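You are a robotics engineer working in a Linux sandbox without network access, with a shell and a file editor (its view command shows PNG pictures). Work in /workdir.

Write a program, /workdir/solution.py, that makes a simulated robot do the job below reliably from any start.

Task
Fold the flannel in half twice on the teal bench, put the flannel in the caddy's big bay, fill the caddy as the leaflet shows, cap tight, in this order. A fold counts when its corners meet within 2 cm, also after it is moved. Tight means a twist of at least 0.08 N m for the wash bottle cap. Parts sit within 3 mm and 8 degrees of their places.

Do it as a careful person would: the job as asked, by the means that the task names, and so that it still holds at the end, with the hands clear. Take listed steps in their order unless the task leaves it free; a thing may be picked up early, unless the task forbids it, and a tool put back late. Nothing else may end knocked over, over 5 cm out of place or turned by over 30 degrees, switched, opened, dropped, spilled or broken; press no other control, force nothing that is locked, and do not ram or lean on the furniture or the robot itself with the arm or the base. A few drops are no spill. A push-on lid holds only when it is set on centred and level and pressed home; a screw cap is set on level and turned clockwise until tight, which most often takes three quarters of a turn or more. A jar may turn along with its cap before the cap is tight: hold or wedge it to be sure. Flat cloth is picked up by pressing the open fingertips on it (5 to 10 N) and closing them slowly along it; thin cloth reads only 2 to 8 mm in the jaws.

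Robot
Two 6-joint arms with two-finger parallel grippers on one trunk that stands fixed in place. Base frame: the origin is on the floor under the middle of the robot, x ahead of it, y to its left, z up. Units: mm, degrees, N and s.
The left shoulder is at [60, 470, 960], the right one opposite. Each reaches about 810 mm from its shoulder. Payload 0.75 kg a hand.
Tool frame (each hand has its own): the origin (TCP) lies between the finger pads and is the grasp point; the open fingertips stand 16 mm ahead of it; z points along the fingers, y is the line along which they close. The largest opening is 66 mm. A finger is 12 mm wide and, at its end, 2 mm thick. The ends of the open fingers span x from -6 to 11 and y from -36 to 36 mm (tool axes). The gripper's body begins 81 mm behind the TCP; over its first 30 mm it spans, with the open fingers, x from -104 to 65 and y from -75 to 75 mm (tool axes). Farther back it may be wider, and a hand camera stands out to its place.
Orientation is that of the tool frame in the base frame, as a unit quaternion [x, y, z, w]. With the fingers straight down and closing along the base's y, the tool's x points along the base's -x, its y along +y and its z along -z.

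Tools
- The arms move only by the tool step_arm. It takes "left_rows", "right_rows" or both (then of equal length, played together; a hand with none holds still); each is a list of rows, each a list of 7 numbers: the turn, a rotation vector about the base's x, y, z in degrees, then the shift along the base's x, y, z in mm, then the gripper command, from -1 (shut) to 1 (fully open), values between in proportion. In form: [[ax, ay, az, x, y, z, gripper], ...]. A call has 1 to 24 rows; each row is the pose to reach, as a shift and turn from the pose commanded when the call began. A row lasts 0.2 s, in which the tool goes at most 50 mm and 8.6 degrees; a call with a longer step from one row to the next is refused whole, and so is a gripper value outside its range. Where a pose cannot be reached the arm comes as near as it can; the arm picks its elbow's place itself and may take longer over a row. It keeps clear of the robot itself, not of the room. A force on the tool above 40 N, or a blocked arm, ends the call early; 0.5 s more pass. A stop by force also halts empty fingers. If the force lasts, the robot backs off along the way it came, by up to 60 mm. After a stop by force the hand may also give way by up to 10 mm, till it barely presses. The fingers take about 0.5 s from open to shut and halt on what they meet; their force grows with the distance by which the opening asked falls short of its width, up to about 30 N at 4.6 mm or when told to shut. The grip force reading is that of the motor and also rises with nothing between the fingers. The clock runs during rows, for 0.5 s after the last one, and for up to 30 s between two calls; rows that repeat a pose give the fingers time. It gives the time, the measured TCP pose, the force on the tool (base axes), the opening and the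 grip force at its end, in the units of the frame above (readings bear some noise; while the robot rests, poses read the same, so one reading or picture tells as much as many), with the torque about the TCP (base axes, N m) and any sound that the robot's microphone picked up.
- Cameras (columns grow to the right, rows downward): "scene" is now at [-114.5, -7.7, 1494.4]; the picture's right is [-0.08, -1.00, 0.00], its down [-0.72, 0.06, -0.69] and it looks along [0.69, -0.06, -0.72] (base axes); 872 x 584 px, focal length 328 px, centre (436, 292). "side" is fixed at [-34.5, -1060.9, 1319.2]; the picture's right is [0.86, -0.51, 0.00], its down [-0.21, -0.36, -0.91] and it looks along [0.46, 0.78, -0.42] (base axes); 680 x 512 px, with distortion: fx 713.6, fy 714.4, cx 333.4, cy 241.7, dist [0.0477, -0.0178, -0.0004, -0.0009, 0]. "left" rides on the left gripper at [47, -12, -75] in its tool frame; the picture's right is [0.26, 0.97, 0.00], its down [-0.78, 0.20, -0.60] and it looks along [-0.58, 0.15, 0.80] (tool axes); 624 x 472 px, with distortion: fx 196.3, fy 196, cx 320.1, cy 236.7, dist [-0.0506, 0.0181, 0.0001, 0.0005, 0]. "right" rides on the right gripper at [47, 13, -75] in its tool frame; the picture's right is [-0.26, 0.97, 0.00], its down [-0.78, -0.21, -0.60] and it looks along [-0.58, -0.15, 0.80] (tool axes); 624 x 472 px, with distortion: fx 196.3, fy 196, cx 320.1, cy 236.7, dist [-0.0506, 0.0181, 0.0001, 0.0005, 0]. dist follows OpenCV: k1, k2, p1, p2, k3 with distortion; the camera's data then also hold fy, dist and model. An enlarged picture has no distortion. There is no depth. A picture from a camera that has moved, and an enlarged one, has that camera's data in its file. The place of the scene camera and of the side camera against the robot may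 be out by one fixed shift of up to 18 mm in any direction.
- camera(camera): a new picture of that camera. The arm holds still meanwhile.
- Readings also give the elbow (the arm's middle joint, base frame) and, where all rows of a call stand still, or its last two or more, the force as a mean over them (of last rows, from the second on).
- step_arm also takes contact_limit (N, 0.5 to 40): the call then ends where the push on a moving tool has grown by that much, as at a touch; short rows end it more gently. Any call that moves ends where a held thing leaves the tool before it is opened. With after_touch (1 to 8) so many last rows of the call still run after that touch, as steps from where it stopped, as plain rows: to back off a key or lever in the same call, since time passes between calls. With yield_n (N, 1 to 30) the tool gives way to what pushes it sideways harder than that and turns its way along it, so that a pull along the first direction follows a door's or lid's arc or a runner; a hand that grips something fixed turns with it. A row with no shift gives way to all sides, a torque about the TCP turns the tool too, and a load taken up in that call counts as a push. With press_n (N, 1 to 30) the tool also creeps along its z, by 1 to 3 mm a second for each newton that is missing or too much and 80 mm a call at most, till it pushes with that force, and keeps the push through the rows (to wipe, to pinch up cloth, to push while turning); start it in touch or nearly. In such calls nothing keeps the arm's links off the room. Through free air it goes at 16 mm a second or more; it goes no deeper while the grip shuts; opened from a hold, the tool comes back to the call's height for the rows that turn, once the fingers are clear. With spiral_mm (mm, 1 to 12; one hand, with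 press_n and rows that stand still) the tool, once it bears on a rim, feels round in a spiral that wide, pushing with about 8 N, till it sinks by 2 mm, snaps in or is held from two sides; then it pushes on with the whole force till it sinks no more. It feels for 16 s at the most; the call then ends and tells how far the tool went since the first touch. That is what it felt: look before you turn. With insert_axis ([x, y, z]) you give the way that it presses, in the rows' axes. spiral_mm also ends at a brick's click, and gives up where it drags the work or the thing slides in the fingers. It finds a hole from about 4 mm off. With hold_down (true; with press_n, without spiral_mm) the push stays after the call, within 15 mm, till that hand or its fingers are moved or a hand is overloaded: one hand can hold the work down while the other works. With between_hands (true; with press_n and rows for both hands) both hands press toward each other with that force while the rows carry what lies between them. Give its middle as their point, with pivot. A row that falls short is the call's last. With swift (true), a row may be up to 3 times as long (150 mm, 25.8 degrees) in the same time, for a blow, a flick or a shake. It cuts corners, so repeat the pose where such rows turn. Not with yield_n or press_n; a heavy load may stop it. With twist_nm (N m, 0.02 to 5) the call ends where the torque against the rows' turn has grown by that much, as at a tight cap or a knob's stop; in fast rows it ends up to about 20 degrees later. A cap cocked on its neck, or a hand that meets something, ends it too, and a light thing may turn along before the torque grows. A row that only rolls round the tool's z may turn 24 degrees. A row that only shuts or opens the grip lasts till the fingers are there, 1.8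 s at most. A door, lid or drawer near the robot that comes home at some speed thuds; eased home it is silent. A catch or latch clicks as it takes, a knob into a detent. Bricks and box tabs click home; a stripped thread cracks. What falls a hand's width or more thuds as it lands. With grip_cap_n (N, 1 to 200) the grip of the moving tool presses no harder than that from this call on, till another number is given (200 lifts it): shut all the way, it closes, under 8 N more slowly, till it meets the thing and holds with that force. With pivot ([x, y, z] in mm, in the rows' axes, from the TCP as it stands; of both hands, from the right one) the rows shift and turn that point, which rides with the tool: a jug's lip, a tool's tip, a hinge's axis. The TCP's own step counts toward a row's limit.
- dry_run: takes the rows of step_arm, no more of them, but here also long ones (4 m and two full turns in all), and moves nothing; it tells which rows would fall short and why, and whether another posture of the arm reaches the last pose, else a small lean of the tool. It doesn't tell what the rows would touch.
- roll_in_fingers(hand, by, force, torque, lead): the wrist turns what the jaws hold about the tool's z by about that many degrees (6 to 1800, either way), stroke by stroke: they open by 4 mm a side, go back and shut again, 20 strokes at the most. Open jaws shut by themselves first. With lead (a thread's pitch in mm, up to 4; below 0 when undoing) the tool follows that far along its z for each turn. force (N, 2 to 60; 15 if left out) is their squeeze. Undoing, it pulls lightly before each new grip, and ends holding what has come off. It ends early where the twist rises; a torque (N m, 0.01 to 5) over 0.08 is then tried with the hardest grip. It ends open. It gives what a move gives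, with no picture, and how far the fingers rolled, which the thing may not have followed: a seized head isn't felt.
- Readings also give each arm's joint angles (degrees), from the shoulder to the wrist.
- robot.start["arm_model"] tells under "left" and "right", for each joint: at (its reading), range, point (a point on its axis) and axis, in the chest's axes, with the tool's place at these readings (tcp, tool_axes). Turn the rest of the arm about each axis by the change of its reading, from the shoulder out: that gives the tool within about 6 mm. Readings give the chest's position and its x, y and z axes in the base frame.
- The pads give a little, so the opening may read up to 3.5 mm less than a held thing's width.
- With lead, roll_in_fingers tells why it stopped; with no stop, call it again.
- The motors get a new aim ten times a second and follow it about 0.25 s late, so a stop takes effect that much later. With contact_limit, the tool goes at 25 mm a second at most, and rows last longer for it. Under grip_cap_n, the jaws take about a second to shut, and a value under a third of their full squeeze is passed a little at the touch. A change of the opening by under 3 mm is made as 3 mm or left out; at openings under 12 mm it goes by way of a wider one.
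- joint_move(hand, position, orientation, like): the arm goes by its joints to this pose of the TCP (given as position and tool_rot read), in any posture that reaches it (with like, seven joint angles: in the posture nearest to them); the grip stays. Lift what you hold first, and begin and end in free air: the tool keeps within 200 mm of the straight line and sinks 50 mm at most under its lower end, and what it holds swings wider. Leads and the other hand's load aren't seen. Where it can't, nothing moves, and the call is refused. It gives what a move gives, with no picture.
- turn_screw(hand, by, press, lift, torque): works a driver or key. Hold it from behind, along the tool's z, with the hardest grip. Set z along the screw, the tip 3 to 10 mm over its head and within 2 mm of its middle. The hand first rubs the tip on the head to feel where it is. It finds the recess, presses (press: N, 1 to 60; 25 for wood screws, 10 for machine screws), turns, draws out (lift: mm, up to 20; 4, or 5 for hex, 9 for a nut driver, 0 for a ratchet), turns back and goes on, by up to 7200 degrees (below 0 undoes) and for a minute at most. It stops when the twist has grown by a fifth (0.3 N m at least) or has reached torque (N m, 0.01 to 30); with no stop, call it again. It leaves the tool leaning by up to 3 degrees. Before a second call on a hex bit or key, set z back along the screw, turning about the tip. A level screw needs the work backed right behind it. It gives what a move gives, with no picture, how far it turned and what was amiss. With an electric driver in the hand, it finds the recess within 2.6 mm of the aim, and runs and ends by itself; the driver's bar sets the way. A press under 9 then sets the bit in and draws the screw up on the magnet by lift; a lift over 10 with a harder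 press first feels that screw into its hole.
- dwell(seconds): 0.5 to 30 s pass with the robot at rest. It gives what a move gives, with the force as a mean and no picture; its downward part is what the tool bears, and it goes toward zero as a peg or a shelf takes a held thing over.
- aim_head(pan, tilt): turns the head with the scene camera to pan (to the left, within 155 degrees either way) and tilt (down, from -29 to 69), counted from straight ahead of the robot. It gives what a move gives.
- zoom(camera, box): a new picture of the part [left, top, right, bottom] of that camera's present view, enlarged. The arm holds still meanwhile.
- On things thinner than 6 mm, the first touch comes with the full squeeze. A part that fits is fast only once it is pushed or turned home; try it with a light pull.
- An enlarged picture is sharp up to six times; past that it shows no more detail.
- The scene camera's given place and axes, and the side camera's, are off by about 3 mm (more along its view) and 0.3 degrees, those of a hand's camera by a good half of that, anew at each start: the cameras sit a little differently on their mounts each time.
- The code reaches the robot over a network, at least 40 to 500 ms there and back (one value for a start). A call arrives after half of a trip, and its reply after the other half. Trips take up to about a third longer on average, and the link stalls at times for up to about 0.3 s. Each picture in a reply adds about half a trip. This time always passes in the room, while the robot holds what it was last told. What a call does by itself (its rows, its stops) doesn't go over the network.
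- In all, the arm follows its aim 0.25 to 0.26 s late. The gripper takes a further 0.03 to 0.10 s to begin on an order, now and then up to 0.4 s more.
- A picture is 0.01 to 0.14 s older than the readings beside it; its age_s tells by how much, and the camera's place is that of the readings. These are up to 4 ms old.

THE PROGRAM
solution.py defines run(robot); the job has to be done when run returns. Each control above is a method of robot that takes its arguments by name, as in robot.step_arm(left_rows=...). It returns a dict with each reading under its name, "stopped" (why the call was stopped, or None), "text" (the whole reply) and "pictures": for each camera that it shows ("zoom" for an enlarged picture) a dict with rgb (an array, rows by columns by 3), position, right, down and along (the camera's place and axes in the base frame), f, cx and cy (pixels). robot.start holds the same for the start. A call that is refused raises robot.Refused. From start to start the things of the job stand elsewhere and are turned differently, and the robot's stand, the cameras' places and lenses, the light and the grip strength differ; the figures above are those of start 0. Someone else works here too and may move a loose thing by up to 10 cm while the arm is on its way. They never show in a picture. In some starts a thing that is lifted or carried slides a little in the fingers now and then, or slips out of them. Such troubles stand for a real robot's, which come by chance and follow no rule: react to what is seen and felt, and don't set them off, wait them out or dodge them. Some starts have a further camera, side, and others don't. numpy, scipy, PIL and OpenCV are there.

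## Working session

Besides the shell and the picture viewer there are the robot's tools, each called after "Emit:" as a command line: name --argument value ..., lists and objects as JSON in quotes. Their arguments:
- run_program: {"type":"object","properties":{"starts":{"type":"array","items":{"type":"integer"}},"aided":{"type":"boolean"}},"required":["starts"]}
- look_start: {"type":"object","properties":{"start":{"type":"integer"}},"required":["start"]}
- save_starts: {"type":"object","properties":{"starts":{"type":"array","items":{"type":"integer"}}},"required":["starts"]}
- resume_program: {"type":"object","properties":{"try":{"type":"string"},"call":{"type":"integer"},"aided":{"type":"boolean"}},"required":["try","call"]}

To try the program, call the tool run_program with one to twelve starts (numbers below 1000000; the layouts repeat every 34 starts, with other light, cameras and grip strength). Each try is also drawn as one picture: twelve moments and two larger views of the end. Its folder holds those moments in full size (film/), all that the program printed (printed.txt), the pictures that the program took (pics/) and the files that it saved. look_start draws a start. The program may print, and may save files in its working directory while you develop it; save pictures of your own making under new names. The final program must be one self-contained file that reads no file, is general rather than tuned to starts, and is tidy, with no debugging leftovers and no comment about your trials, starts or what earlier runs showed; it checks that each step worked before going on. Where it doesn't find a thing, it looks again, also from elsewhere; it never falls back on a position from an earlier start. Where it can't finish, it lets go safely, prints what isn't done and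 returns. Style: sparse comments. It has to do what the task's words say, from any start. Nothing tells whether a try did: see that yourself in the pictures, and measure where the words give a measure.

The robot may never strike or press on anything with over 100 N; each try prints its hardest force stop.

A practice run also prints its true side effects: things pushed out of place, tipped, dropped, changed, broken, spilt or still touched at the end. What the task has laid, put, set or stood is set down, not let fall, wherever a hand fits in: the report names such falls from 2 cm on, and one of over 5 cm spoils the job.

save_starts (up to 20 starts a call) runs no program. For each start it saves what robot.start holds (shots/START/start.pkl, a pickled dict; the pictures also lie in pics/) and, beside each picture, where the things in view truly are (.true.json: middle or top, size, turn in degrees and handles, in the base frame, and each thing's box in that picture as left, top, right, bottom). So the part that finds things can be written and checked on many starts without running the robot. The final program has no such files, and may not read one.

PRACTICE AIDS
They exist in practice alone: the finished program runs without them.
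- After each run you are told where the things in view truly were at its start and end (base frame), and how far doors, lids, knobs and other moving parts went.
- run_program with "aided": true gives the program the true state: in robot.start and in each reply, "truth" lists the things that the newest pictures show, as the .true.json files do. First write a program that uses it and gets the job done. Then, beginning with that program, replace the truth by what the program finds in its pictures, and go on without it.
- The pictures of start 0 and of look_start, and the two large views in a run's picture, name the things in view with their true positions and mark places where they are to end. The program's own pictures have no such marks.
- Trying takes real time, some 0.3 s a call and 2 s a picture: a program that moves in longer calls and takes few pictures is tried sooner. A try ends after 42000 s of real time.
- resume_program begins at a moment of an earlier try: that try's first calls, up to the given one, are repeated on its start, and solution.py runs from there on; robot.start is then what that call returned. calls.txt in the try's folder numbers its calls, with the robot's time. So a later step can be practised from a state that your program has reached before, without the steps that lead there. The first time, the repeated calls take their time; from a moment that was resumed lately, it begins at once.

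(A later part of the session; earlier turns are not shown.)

```bash
cd /workdir; cat src/y_job.py src/z_main.py; cat dev/harness.py; cat build.py
```

```text
# ---------------------------------------------------------------- the job

class Job(Folding):
    def steps(self):
        return [("make out the bench", self.get_ready), ("fold the flannel twice", self.fold_twice),
                ("put it in the big bay", self.stow), ("fill the caddy", self.fill), ("screw the cap on tight", self.cap_bottle)]

    def attempt(self, step):
        """Runs a step. Returns what kept it from working, if anything did."""
        try:
            step()
        except (Trouble, self.robot.Refused, ValueError, np.linalg.LinAlgError) as trouble:
            note('TROUBLE', traceback.format_exc())  #dev
            return trouble
        return None

    def do(self, steps):
        for k, (_, step) in enumerate(steps):
            for _ in range(3):
                trouble = self.attempt(step)
                if not trouble:
                    break
                self.stand_back()
            else:
                print(f"Not done: {'; '.join(name for name, _ in steps[k:])} ({trouble})")
                return
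        self.stand_back()

    def stand_back(self):
        for step in (self.unload, self.let_be, self.park_both):
            self.attempt(step)
def run(robot):
    job = Job(robot)
    job.do(job.steps())
# ---- dev harness (never in the final file)
import pickle, time, base64, zlib, traceback
np.set_printoptions(linewidth=200, suppress=True, precision=2)
_NOTES = []
class Logged:
    def __init__(s, robot, first=0):
        s._r = robot; s.n = first; s.start = robot.start; s.Refused = robot.Refused; s.log = [(first, 'start', {}, s._slim(robot.start))]
        s.truth = {}; s._truth(robot.start); s.clock = robot.start.get('clock', 0)
    def _truth(s, r):
        t = r.get('truth')
        if t: s.last_truth = t
    def _slim(s, r):
        r = dict(r); r['pictures'] = {k: {a: b for a, b in p.items() if a != 'rgb'} for k, p in (r.get('pictures') or {}).items()}
        return r
    def __getattr__(s, name):
        f = getattr(s._r, name)
        def call(**kw):
            r = f(**kw); s.n += 1; s.log.append((s.n, name, kw, s._slim(r))); s._truth(r); s.clock = r.get('clock', s.clock)
            if r.get('stopped'): note('STOP', r['stopped'])
            if 'heard' in r.get('text', ''): note('SOUND', [l for l in r['text'].split('\n') if 'heard' in l])
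            return r
        return call
_ROBOT = [None]
def note(*a):
    r = _ROBOT[0]
    line = ('[%d %.0fs] ' % (r.n, r.clock) if r else '') + ' '.join(('%.2f' % x) if isinstance(x, float) else str(x) for x in a)
    _NOTES.append(line)
    if r is None: print(line)
    else:
        with open('notes.txt', 'a') as f: f.write(line + '\n')
KEPT = ('Part', 'Solid', 'Pattern')
def _plain(o):
    if isinstance(o, View): return ('__view__', {k: v for k, v in o.__dict__.items() if k not in ('rgb', 'hidden')})
    if type(o).__name__ in KEPT: return ('__obj__', type(o).__name__, _plain(o.__dict__))
    if isinstance(o, dict): return {k: _plain(v) for k, v in o.items() if k not in ('robot', 'pictures', 'dev_at')}
    if type(o) in (list, tuple): return type(o)(_plain(v) for v in o)
    if type(o).__name__ == 'Arm': return ('__arm__', o.side)
    return o
def checkpoint(job, name):
    if _ROBOT[0] is None: return
    st = dict(call=job.robot.n, job=_plain(job.__dict__), left=_plain(job.left.__dict__), right=_plain(job.right.__dict__))
    name += '+' * sum(('CHECKPOINT ' + name) == l.split('] ', 1)[-1].rstrip('+') for l in _NOTES)
    pickle.dump(st, open('ck_%s.pkl' % name, 'wb')); note('CHECKPOINT', name)
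def restore(robot, st):
    job = Job.__new__(Job); arms = {side: Arm.__new__(Arm) for side in ('left', 'right')}
    def back(o):
        if type(o) is tuple and len(o) > 1 and isinstance(o[0], str):
            if o[0] == '__arm__': return arms[o[1]]
            if o[0] == '__view__':
                v = View.__new__(View); v.__dict__.update(o[1]); v.hidden = np.zeros(v.size[::-1].astype(int), bool); return v
            if o[0] == '__obj__':
                c = globals()[o[1]]; v = c.__new__(c); v.__dict__.update(back(o[2])); return v
        if isinstance(o, dict): return {k: back(v) for k, v in o.items()}
        if type(o) in (list, tuple): return type(o)(back(v) for v in o)
        return o
    for side, a in arms.items(): a.adrift = False; a.push = 0.0; a.__dict__.update(back(st[side])); a.robot = robot; a.limits[2, 0] = 19 * DEG
    job.__dict__.update(back(st['job'])); job.robot = robot
    job.__dict__.setdefault('area', job.caddy[:3, 3].copy())
    if isinstance(job.leaflet, Solid): job.leaflet = inv(job.leaflet.back) @ pose((-87, 0, 0))
    job.__dict__.setdefault('load', None)
    job.__dict__.setdefault('parts', [Part(name) for name in KINDS for _ in range(2 if name == 'adapter' else 1)])
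    job.__dict__.setdefault('pattern', None); job.hands = job.left, job.right
    for p in job.parts: p.__dict__.setdefault('upset', False)
    return job
def keep(name, **things):
    pickle.dump(_plain(things), open('%s.pkl' % name, 'wb'))
def keep_view(view, **more):
    if _ROBOT[0] is None: return
    d = dict(view.__dict__); d['hidden'] = zlib.compress(np.packbits(d['hidden']).tobytes()); d['jpg'] = cv2.imencode('.png', d.pop('rgb'))[1]
    pickle.dump(dict(view=('__view__', d), truth=_ROBOT[0].__dict__.get('last_truth'), **_plain(more)), open('view_%03d.pkl' % _ROBOT[0].n, 'wb'))
def true_thing(robot, name):
    return [t for t in robot.__dict__.get('last_truth', []) if t['name'] == name]
def run(robot):
    st = pickle.loads(zlib.decompress(base64.b64decode(STATE))) if STATE else None
    robot = Logged(robot, st['call'] if st else 0); _ROBOT[0] = robot; t0 = time.time()
    try:
        experiment(restore(robot, st) if st else Job(robot))
    except Exception:
        note(traceback.format_exc()); print(traceback.format_exc()[-150:])
    note('END wall', time.time() - t0, 'cpu', time.process_time())
    pickle.dump(robot.log, open('log.pkl', 'wb'))
def tip_height(arm):
    return min(apply(arm.T, (x, y * arm.width / 2, TIP))[2] for x in (-2, 10) for y in (-1, 1)) - BENCH
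def cloth_note(job, view, what, **more):
    keep_view(view, what=what, **more)
    f = true_thing(job.robot, 'flannel'); c = true_thing(job.robot, 'record care caddy')
    if c: job.off = np.r_[job.caddy[:2, 3] - c[0]['centre'][:2], 0]
    if not f: return
    P = np.array(f[0]['own_corners']) + getattr(job, 'off', 0) - UP * BENCH
    D = np.linalg.norm(P[:, None] - P[None], axis=2)
    note('   TRUE', what, np.round(P).astype(int).tolist(), 'top', f[0]['top_z'] - BENCH, 'AB %.0f DC %.0f max %.0f' % (D[0, 3], D[1, 2], D.max()))
def _stopped(self, *a):
    Exception.__init__(self, *a); note('STOPPED', *a)
Stopped.__init__ = _stopped
#!/usr/bin/env python3
"""build.py final | build.py exp/x.py [checkpoint.pkl]"""
import sys, glob, re, base64, zlib, pickle, os
SRC = os.environ.get('SRC', '/workdir/src')
parts = [open(f).read().rstrip('\n') for f in sorted(glob.glob(SRC + '/[a-y]_*.py'))]
if sys.argv[1] == 'final':
    text = '\n\n\n'.join(parts + [open(SRC + '/z_main.py').read()])
    text = '\n'.join(l for l in text.split('\n') if not l.rstrip().endswith('#dev'))
else:
    state = ''
    if len(sys.argv) > 2:
        raw = open(sys.argv[2], 'rb').read(); state = base64.b64encode(zlib.compress(raw)).decode()
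        print('resume at call', pickle.loads(raw)['call'])
    text = '\n\n\n'.join(parts + [open('/workdir/dev/harness.py').read(), 'STATE = %r' % state, open(sys.argv[1]).read()])
compile(text, 'solution.py', 'exec')
open('/workdir/solution.py', 'w').write(text); print(len(text.split('\n')), 'lines')
```

```bash
cd /workdir; cat src/f_flannel.py src/m_bench.py; cat exp/f8.py exp/f9.py exp/all.py exp/st.py; cat dev/pk.py
```

```text
# ---------------------------------------------------------------- seeing the flannel

HALF = 151.5
SQUARE = np.array([[-1, 1, 0], [-1, -1, 0], [1, -1, 0], [1, 1, 0]], float)


def redness(view):
    way, strength, _ = tones(view)
    return strength * np.cos(way * DEG)


def flannel_points(view, low, high, height, least=0.45, step=1.0):
    """The points of the bench's plan that the flannel covers within these bounds."""
    plan = Plan(low, high, step)
    red, valid = plan.warp(view, BENCH + height, redness(view))
    labels, count = ndimage.label(closed(ndimage.binary_opening((red > least) & valid), 7 / step))
    sizes = np.bincount(labels.ravel())[1:]
    points = plan.xy[labels == sizes.argmax() + 1] if count else np.zeros((0, 2))
    return np.c_[points, np.full(len(points), BENCH)]


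class Outline:
    """The flannel's outline: its pose, half sizes, and corners from near left round by near right."""

    def __init__(self, points):
        middle, size, turn = cv2.minAreaRect(points[:, :2].astype(np.float32))
        local = apply(inv(flat_pose(*middle, wrap(turn, 90))), points)
        self.points, self.half = points, np.ptp(local, axis=0) / 2
        self.corners = points[(local @ SQUARE.T).argmax(0)]

    @property
    def yaw(self):
        near_left, near_right, far_right, far_left = self.corners
        return heading(far_left + far_right - near_left - near_right + np.cross(near_left + far_left - near_right - far_right, UP))

    @property
    def T(self):
        return flat_pose(*self.corners.mean(0)[:2], self.yaw)

    def measures(self, short, long, within):
        return np.abs(2 * np.sort(self.half[:2]) - (short, long)).max() < within

    def reddest_sides(self, red):
        """Along each of its two axes: on which side, 1 or -1, the points' redness shows a hem."""
        def hem(out, along):
            return np.median([red[(np.abs(along - at) < 3) & (out > 40)].max(initial=0) for at in range(-45, 46, 9)])

        x, y, _ = apply(inv(self.T), self.points).T
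        return np.sign([hem(x, y) - hem(-x, y), hem(y, x) - hem(-y, x)])

    def complete(self):
        """Makes up, from the other three, a corner of the open flannel whose tip is hidden."""
        excess = self.corners.T @ (1, -1, 1, -1)
        for k in (0, 2):
            if excess @ unit(self.corners[k - 2] - self.corners[k]) > 3:
                self.corners[k] -= excess


def line_near(view, guess, ahead, within):
    """Where a cream line that runs square to ahead passes near guess; None if none shows."""
    steps = np.arange(-within - 8, within + 8.1, 0.5)
    pixels = view.project(guess + steps[:, None, None] * ahead + np.arange(-12, 13)[:, None] * np.cross(UP, ahead))
    red = np.ma.masked_array(view.pick(redness(view), pixels), ~view.sees(pixels, 1))
    profile = np.ma.median(np.ma.masked_less(red, 0.1), 1)
    dips = ndimage.gaussian_filter1d((np.ma.median(profile) - profile).filled(0), 4) * (np.abs(steps) <= within)
    near = (dips > dips.max() / 2) & (np.abs(steps - steps[dips.argmax()]) < 8)
    return guess + ahead * steps[near].mean() if dips.max() > 0.12 else None
# ---------------------------------------------------------------- getting to know the bench

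class Bench:
    """The two arms and the scene camera, brought into one frame by way of the caddy."""

    def __init__(self, robot):
        self.robot = robot
        self.hands = self.left, self.right = Arm(robot, "left"), Arm(robot, "right")
        self.scene_fix = np.eye(4)
        self.caddy = self.area = self.leaflet = None

    def scene(self, around=None):
        """A scene picture, enlarged about these points if any are given."""
        if around is None:
            view = self.wide = View(self.robot.camera(camera="scene")["pictures"]["scene"])
        else:
            self.wide.T = self.scene_fix @ self.wide.told
            view = View(self.robot.zoom(camera="scene", box=self.wide.box_about(around))["pictures"]["zoom"])
        view.T = self.scene_fix @ view.told
        return view

    def rise(self, arm, height):
        for _ in range(3):
            with suppress(Stopped):
                if arm.aim[2, 3] < BENCH + height - 10:
                    arm.go(arm.raised(arm.aim, height))
            arm.sync()

    def park(self, arm):
        side = np.sign(arm.shoulder[1])
        target = hand_pose(arm.shoulder + vec(270, -20 * side, 80), 0)
        self.rise(arm, 170)
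        if norm(gap(target, arm.T)[:3]) > 40:
            arm.swing(target)

    def park_both(self):
        for arm in self.hands:
            self.park(arm)

    def find_caddy(self):
        """Finds the caddy with the scene camera; the first sight of it fixes that camera's place."""
        self.park_both()
        for pan, tilt in ((-4, 49), (-4, 58), (-25, 49), (20, 49), (-4, 40)):
            first = self.caddy is None
            doubt = vec(12, 12, 11, 0.35 * DEG, 0.35 * DEG, 2 * DEG) if first else vec(8, 8, 1, 0.2 * DEG, 0.2 * DEG, 2 * DEG)
            self.robot.aim_head(pan=pan, tilt=tilt)
            score, rough = spot_caddy(self.scene())
            if score < 0.25:
                continue
            fit = fit_caddy(self.scene(apply(rough, OUTLINE * 1.12)), rough, np.diag(doubt ** 2))
            note('survey', score, fit.share, fit.count, fit.T[:3, 3], rotvec_of(fit.T[:3, :3]) / DEG)  #dev
            if fit.share > (0.55 if first else 0.4):
                self.caddy = flat_pose(*fit.T[:2, 3], heading(fit.T[:3, 0]))
                if first:
                    self.scene_fix, self.area = self.caddy @ inv(fit.T), self.caddy[:3, 3].copy()
                    self.wide.T = self.scene_fix @ self.wide.told
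                if self.leaflet is None:
                    self.leaflet = spot_leaflet(self.wide, self.caddy)
                if self.leaflet is not None:
                    return
        raise Trouble("the caddy and its leaflet were not found")

    def follow_caddy(self, view):
        """Brings the caddy's place up to date from a scene view, or else looks for it anew."""
        fit = fit_caddy(view, self.caddy, np.diag(vec(4, 4, 1, 0.2 * DEG, 0.2 * DEG, 1.5 * DEG) ** 2))
        note('follow', fit.share, fit.count, gap(fit.T, self.caddy) / vec(1, 1, 1, DEG, DEG, DEG))  #dev
        if fit.share < 0.55:
            return self.find_caddy()
        self.caddy = flat_pose(*fit.T[:2, 3], heading(fit.T[:3, 0]))

    def sight(self, arm, view):
        """Corrects an arm's model, and the view, by the caddy in its picture."""
        M = lever(self.caddy[:3, 3] - view.eye)
        fit = fit_caddy(view, self.caddy, M @ arm.camera_cov() @ M.T)
        camera = self.caddy @ inv(fit.T) @ view.T
        note('sight', arm.side, fit.share, fit.count, gap(camera, view.T) / vec(1, 1, 1, DEG, DEG, DEG))  #dev
        if fit.share < 0.55 or fit.count < 120:
            return False
        M = lever(view.eye - self.caddy[:3, 3])
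        arm.learn(camera, M @ np.linalg.inv(fit.info + 1e-6 * np.eye(6)) @ M.T)
        view.T = camera
        return True

    def calibrate(self, arm):
        middle = apply(self.caddy, (-30, 0, 0))
        way, far = arm.bearing(middle), norm((middle - arm.shoulder)[:2])
        good = 0
        for swing, back, height, turn, lean in ((0, 140, 190, 0, 0), (16, 170, 140, 25, 0), (-16, 60, 140, -25, 20),
                                                (0, 230, 130, 0, 25), (8, 40, 150, 45, -8), (-8, 120, 220, -10, 0)):
            p = arm.shoulder + toward(way + swing) * min(far - back, 540 + 2 * lean)
            p[2] = BENCH + height
            facing = heading(middle - p)
            arm.swing(hand_pose(p, way + np.clip(wrap(facing - way) + turn, -70, 70), lean, way + swing))
            view = arm.look()
            arm.find_fingers(view)
            good += self.sight(arm, view)
            if good == 5:
                break
        return good >= 3

    def get_ready(self):
        self.find_caddy()
        for arm in self.hands:
            for _ in range(3):
                if self.calibrate(arm):
                    break
                self.find_caddy()
            else:
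                raise Trouble(f"the {arm.side} hand could not make out the caddy")
            self.park(arm)
        checkpoint(self, 'cal')  #dev
def experiment(job):
    steps = job.steps()
    job.do(steps[job.caddy is not None:3])
def experiment(job):
    steps = job.steps()
    job.do(steps[job.caddy is not None:2])
def experiment(job):
    job.do(job.steps()[job.caddy is not None:])
    cloth_note(job, job.scene(widened(job.bay[None, :3, 3], 240)), 'packet')
def experiment(job):
    job.do(job.steps()[2:3])
# pk.py RUN[_start] : per look at the packet: call, B/C/D relative to A in the packet's frame (along: + = sticks out; side: + = inside), max
import sys,glob,re,numpy as np,ast
for a in sys.argv[1:]:
  for d in sorted(glob.glob('/workdir/runs/%s'%(a.replace('_','_start') if '_' in a else a+'_*'))):
    out=[];head=None;ev=''
    for l in open(d+'/notes.txt'):
        m=re.match(r'\[(\d+) \d+s\] *(.*)',l)
        if not m: continue
        n,t=m.groups()
        if t.startswith('packet '):
            yaw,h=map(float,t.split()[-2:]); q=round((45-h)/90)%4; head=yaw+90-90*q; size=re.findall(r'\] \[ ?([\d.]+) +([\d.]+)',t)[0]
        elif t.startswith('knock'): ev+=' K(%s)'%','.join('%.0f'%float(x) for x in t.split()[1:])
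        elif t.startswith('crease'): ev+=' X'
        elif t.startswith(('STOPPED','TROUBLE','squared','stowed')): ev+=' '+t[:12]
        elif t.startswith('TRUE flannel'): f=t[t.index('AB'):]; out.append('f'+f.replace(' ','')) if int(f.split()[1])<60 or int(f.split()[3])<60 else 0
        elif t.startswith('TRUE packet'):
            P=np.array(ast.literal_eval(t[t.index('['):t.rindex(']')+1]),float); c,s=np.cos(np.radians(head)),np.sin(np.radians(head))
            Q=(P-P[0])[:,:2]@np.array([[c,-s],[s,c]])
            out.append('%s\n  %s q%d y%.0f %.0fx%.0f %s t%.0f m%s'%(ev,n,q,yaw,*map(float,size),' '.join('%d,%d'%tuple(Q[k].round()) for k in (3,2,1)),float(t.split('top')[1].split()[0]),t.split()[-1])); ev=''
    print(d.split('/')[-1],' '.join(out),ev)
```

```bash
cd /workdir; cp -r src tmp/src_ctx20a; cat exp/k_base.py; cat dev/hang.py; cat dev/dry.py | head -70; cat dev/dry2.py
```

```text
def corners_now(job, keep=None):
    view = job.scene(box_corners(job.place + vec(-90, 0, BENCH), job.place + vec(200, 180, BENCH + 60)))
    if keep: keep_view(view, what=keep)
    f = true_thing(job.robot, 'flannel'); job.top = f[0]['top_z'] - BENCH
    return np.array(f[0]['own_corners']) + job.off - UP * BENCH
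def say(*a):
    note(*a); print(*a)
def rel(job, what, yaw=0, base=0):
    P = corners_now(job, what); Q = P @ rot(UP * yaw * DEG); f = lambda v: '(%d,%d,%d)' % tuple(np.round(v))
    say(what, *[n + f(Q[k] - Q[base]) for n, k in zip('ABCD', (0, 3, 2, 1)) if k != base], 'top%.0f max%.0f' % (job.top, np.linalg.norm(P[:, None] - P[None], axis=2).max()), 'w', *['%.1f' % a.width for a in job.hands])
def side_view(job, p, r=120):
    try:
        wide = View(job.robot.camera(camera='side')['pictures']['side'])
        keep_view(View(job.robot.zoom(camera='side', box=wide.box_about(widened(p[None], r)))['pictures']['zoom']), what='side')
    except job.robot.Refused: pass
RAISE = 1
def gather(self, arms, force, width=0):
    for _ in range(4):
        try:
            set_widths(arms, width, int((arms[0].width - width) / 8) + 1); break
        except Stopped:
            if max(arm.width for arm in arms) < width + 5: break
            for arm in arms: arm.grip = arm.grip_for(arm.width)
            self.press(arms, 0, force)
    if width:
        for arm in arms: arm.push = 0.0
        go({arm: [shifted(arm.T, UP * RAISE)] for arm in arms}, speed=30)
    for _ in range(2):
        with suppress(Stopped):
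            return set_widths(arms, 0, int(arms[0].width / 8) + 1)
Job.gather = gather
def hang(self):
    outline = self.flannel(); P0 = corners_now(self)
    points = self.pinch_middle(outline, 2)
    d = corners_now(self) - P0; ahead = toward(outline.yaw)
    say('gather', (d @ ahead).round(), ['h%.1f w%.1f' % (tip_height(a), a.width) for a in self.hands])
    self.move([{arm: above(p, height) for arm, p in points.items()} for height in (60, 160)], 80, outline.yaw)
    rel(self, 'lifted', outline.yaw); checkpoint(self, 'hung2')
class Lay:
    def __init__(s, job, x, twist=(0, 0), wider=0):
        s.job, s.x, s.y, s.twist = job, x, job.place[1] + 32, twist
        tips = {a: apply(a.aim, (4, 0, TIP)) for a in job.hands}
        s.apart = norm(tips[job.left] - tips[job.right]) + wider
    def poses(s, out, height, dip, width=0):
        job = s.job; R = tip_pose(job.right, vec(s.x + out, s.y, height), 0, lean=38, dip=dip)
        lean = np.degrees(np.arcsin(R[1, 2]))
        L = tip_pose(job.left, vec(s.x + out, s.y + s.apart, height), 0, lean=max(64 - lean, 20), dip=dip)
        def twisted(T, by):
            tip, up = apply(T, (4, 0, TIP)), unit(np.cross(T[:3, 1], (0, 1, 0))); up = up * np.sign(up[2])
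            return pose(tip, rot(up * by * DEG)) @ pose(-tip) @ T
        return {job.left: twisted(L, s.twist[0]), job.right: twisted(R, s.twist[1])}
    def mv(s, stops, speed=80, width=None):
        poses = [s.poses(*k) for k in stops]
        go({arm: [P[arm] for P in poses] for arm in s.job.hands}, speed=speed, width=width)
    def lay(s, dip, what, end=10, base=1):
        s.mv([(170, 162, dip * .6)])
        s.mv([(165, 143, dip * .7), (110, 118, dip * .8), (55, 70, dip), (16, end + 14, dip), (0, end, dip)]); rel(s.job, what, base=base)
    def lift(s, dip):
        s.mv([(30, 60, dip), (90, 130, dip * .8), (150, 162, dip * .6)])
    def release(s, dip, end=10, base=1):
        s.mv([(-4, end + 12, dip)], 40, width=28)
        s.mv([(-20, 45, dip), (-15, 80, dip * .6)], 60); s.job.park_both(); rel(s.job, 'laid', base=base); checkpoint(s.job, 'fold2')
# hanging states: corners relative to their mean in the ridge's frame (x across, y along the ridge, z)
import sys,glob,re,numpy as np,ast
for a in sys.argv[1:]:
  for d in sorted(glob.glob('/workdir/runs/%s_*'%a)):
    out=[]
    for l in open(d+'/notes.txt'):
        if '] outline' in l: yaw=np.radians(float(l.split()[-1]))
        if 'TRUE lifted' in l:
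            P=np.array(ast.literal_eval(l[l.index('[['):l.rindex(']')+1]),float); c,s=np.cos(yaw),np.sin(yaw)
            Q=P@np.array([[c,-s,0],[s,c,0],[0,0,1]]); f=lambda v:'%d,%d,%d'%tuple(v.round())
            out.append('A-B '+f(Q[0]-Q[3])+' D-C '+f(Q[1]-Q[2]) if np.ptp(Q[:,1])>200 else '|| B '+f(Q[3]-Q[0])+' C '+f(Q[2]-Q[0])+' D '+f(Q[1]-Q[0]))
    print(d.split('/')[-1],*out)
# kinematic dry run of the cloth phase for each layout: least clearances by step
from lib import *
import inspect
from scipy.spatial import cKDTree
def note(*a): pass
REC=[]
def body(w): return np.r_[hand_points(w),lattice((-116,-22,-138),(-62,22,-94),11),lattice((-30,-35,-200),(30,35,-100),15),lattice((-19,-76,-100),(19,76,-73),12),lattice((40,-36,-118),(80,36,-78),10)]
_cmd=Arm.commands
def commands(self,path,trim=False):
    self.path=list(path); return _cmd(self,path,False)
Arm.commands=commands
def play(moves,**o):
    st=inspect.stack(0)[::-1]; st=[f for f in st if 'src/' in f.filename]; names=[f.function for f in st]; line=[f.lineno for f in st if f.filename.endswith('q_fold.py') and f.function not in ('move','press','hover','gather')][-1:]
    step='/'.join(n for n in names if n in ('square_up','quarter_turn','line_up','knock_up','stow','tow','slide','pinch_middle','fold','cross_wall','park','let_be','travel'))+str(line)
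    n=len(next(iter(moves.values()))[0])
    for k in range(n):
        for a in moves:
            if len(getattr(a,'path',[]))==n: a.now=a.path[k]
            a.grip=float(np.broadcast_to(moves[a][1],n)[k])
        REC.append((step,[(a.now,a.width) for a in job.hands]))
    for a in moves: a.q=a.goal; a.read=a._chain(a.q)[0]; a.path=[]
import lib; lib.play=play; lib.note=note; lib.tip_height=lambda a:0; lib.cloth_note=lambda *a,**k:0; lib.line_near=lambda v,g,*a:g; lib.keep_view=lambda *a,**k:0
Arm.width=property(lambda a:max(3,33*(a.grip+1)))
Arm.value=lambda a,n: vec(0,0,30) if 'force' in n else np.array(a.reply[f"{a.side}_{n}"],float)
Arm.sync=lambda a:None; Arm.look=lambda *a:None
def rect(T,a,b):
    return Outline(apply(T,lattice((-a,-b,0),(a,b,0),3)))
class Dry(Job):
    def scene(s,*a): return None
    def parked(s):
        for a in s.hands: s.park(a)
    def flannel(s): s.parked(); return s.state
    def packet(s): s.parked(); return s.state,s.quarters
    def tow(s,arm,spot,shift): Job.tow(s,arm,spot,shift); s.state=Outline(s.state.points+shift)
    def slide(s,o,end,spots): Job.slide(s,o,end,spots); s.state=rect(end,*o.half[:2])
    def quarter_turn(s,o): Job.quarter_turn(s,o); s.quarters=(s.quarters-1)%4; s.state=rect(s.state.T,78,78)
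    def fold(s,o,layers):
        Job.fold(s,o,layers); tip=apply(s.right.aim,(4,0,TIP))
        s.state=rect(flat_pose(tip[0]-14-75,tip[1]-28/layers+o.half[1]),76,o.half[1]); s.quarters=3
    def cross_wall(s,o): Job.cross_wall(s,o); s.state=rect(s.bay@pose((5,-10,0)),78,78)
    def knock_up(s,o,nook,*a): Job.knock_up(s,o,nook,*a); s.state=rect(nook@pose((73,64,0)),73,64)
seen=set()
for k in (map(int,sys.argv[1:]) if sys.argv[1:] else range(34)):
    tr={t['name']:t for t in truth(k)}; c=tr['record care caddy']['centre']; key=(round(c[0]/10),round(c[1]/10))
    if key in seen and not sys.argv[1:]: continue
    seen.add(key)
    f=Fake(); f.start=shot(k); job=Dry(f); job.caddy=flat_pose(c[0],c[1]); job.area=job.caddy[:3,3]
    job.leaflet=spot_leaflet(View(f.start["pictures"]["scene"]),job.caddy)
    for a in job.hands: a.rest(); a.now=a.aim
    P=np.array(tr['flannel']['own_corners'],float); o=Outline(P); job.state=rect(o.T,153,152)
    REC.clear(); job.fold_twice(); job.stow()
    solids=caddy_solids(job.caddy); slab=Solid(flat_pose(-115,0),300,700,-100,95)
    res={}
    for step,hands in REC:
        if 'park' in step or os.environ.get('ONLY','') not in step: continue
        pts=[apply(T,body(w)) for T,w in hands]; up=[apply(T,body(w)[body(w)[:,2]<-55]) for T,w in hands]
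        d=dict(hh=cKDTree(pts[0]).query(pts[1],distance_upper_bound=60)[0].min() if norm(hands[0][0][:3,3]-hands[1][0][:3,3])<260 else 99)
        for s,p,u,(T,w),a in zip('LR',pts,up,hands,job.hands):
            d[s+'caddy']=min(x.distance(p).min() for x in solids) if T[2,3]<BENCH+120 else 99
            d[s+'leaf']=Solid(job.leaflet@pose((90,0,0)),90,214,0,310).distance(p).min(); d[s+'slab']=slab.distance(p).min(); d[s+'low']=u[:,2].min()-BENCH; d[s+'reach']=8-a.stretch(T)
        for n,v in d.items(): res.setdefault(step,{})[n]=min(res.get(step,{}).get(n,99),v)
    print(k,c[:2])
    for step,d in res.items():
        bad={n:round(v) for n,v in d.items() if v<(16 if 'low' in n else 7.5 if 'reach' in n else 6)}
        if bad: print('    ',step,bad)
# which moves each layout needs before the folds, and how far the right hand must reach
exec(open('dry.py').read().split('class Dry')[0])
LOG=[]
class Dry(Job):
    def flannel(s): return s.state
    def square_up(s): pass
    def tow(s,arm,spot,shift): LOG.append('tow%d(L%d)'%(norm(shift),max(norm((spot+d-arm.shoulder)[:2]) for d in (0,shift)))); s.state=Outline(s.state.points+shift)
    def hover(s,*a,**k): pass
    def press(s,*a): pass
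    def move(s,stops,*a,**k): s.pts+=stops
    def slide(s,o,end,spots):
        s.pts=[]; Job.slide(s,o,end,spots); s.state=rect(end,*o.half[:2])
        LOG.append('slide(R%d/%d x%d L%d)'%(s.right_reach(s.pts[0][s.right]),max(s.right_reach(p[s.right]) for p in s.pts),min(q[0] for p in s.pts for q in p.values()),max(norm((p[s.left]-s.left.shoulder)[:2]) for p in s.pts)))
    def fold(s,o,layers):
        x, y = s.place[0], s.place[1] + 32
        x = min(x + 80, s.right.shoulder[0] + np.sqrt(700 ** 2 - (y - s.right.shoulder[1]) ** 2))
        s.state=rect(flat_pose(x-4-75,y-28/layers+o.half[1]),76,o.half[1]); LOG.append('F')
for k in range(34):
    tr={t['name']:t for t in truth(k)}; c=tr['record care caddy']['centre']
    f=Fake(); f.start=shot(k); job=Dry(f); job.caddy=flat_pose(c[0],c[1]); job.area=job.caddy[:3,3]
    P=np.array(tr['flannel']['own_corners'],float); o=Outline(P); job.state=rect(o.T,153,152); LOG.clear(); job.fold_twice()
    print(k,'%d,%d'%tuple(c[:2]),'%d,%d,%d'%(*o.T[:2,3],o.yaw),*(LOG if k<4 else LOG[:LOG.index('F')]))
```

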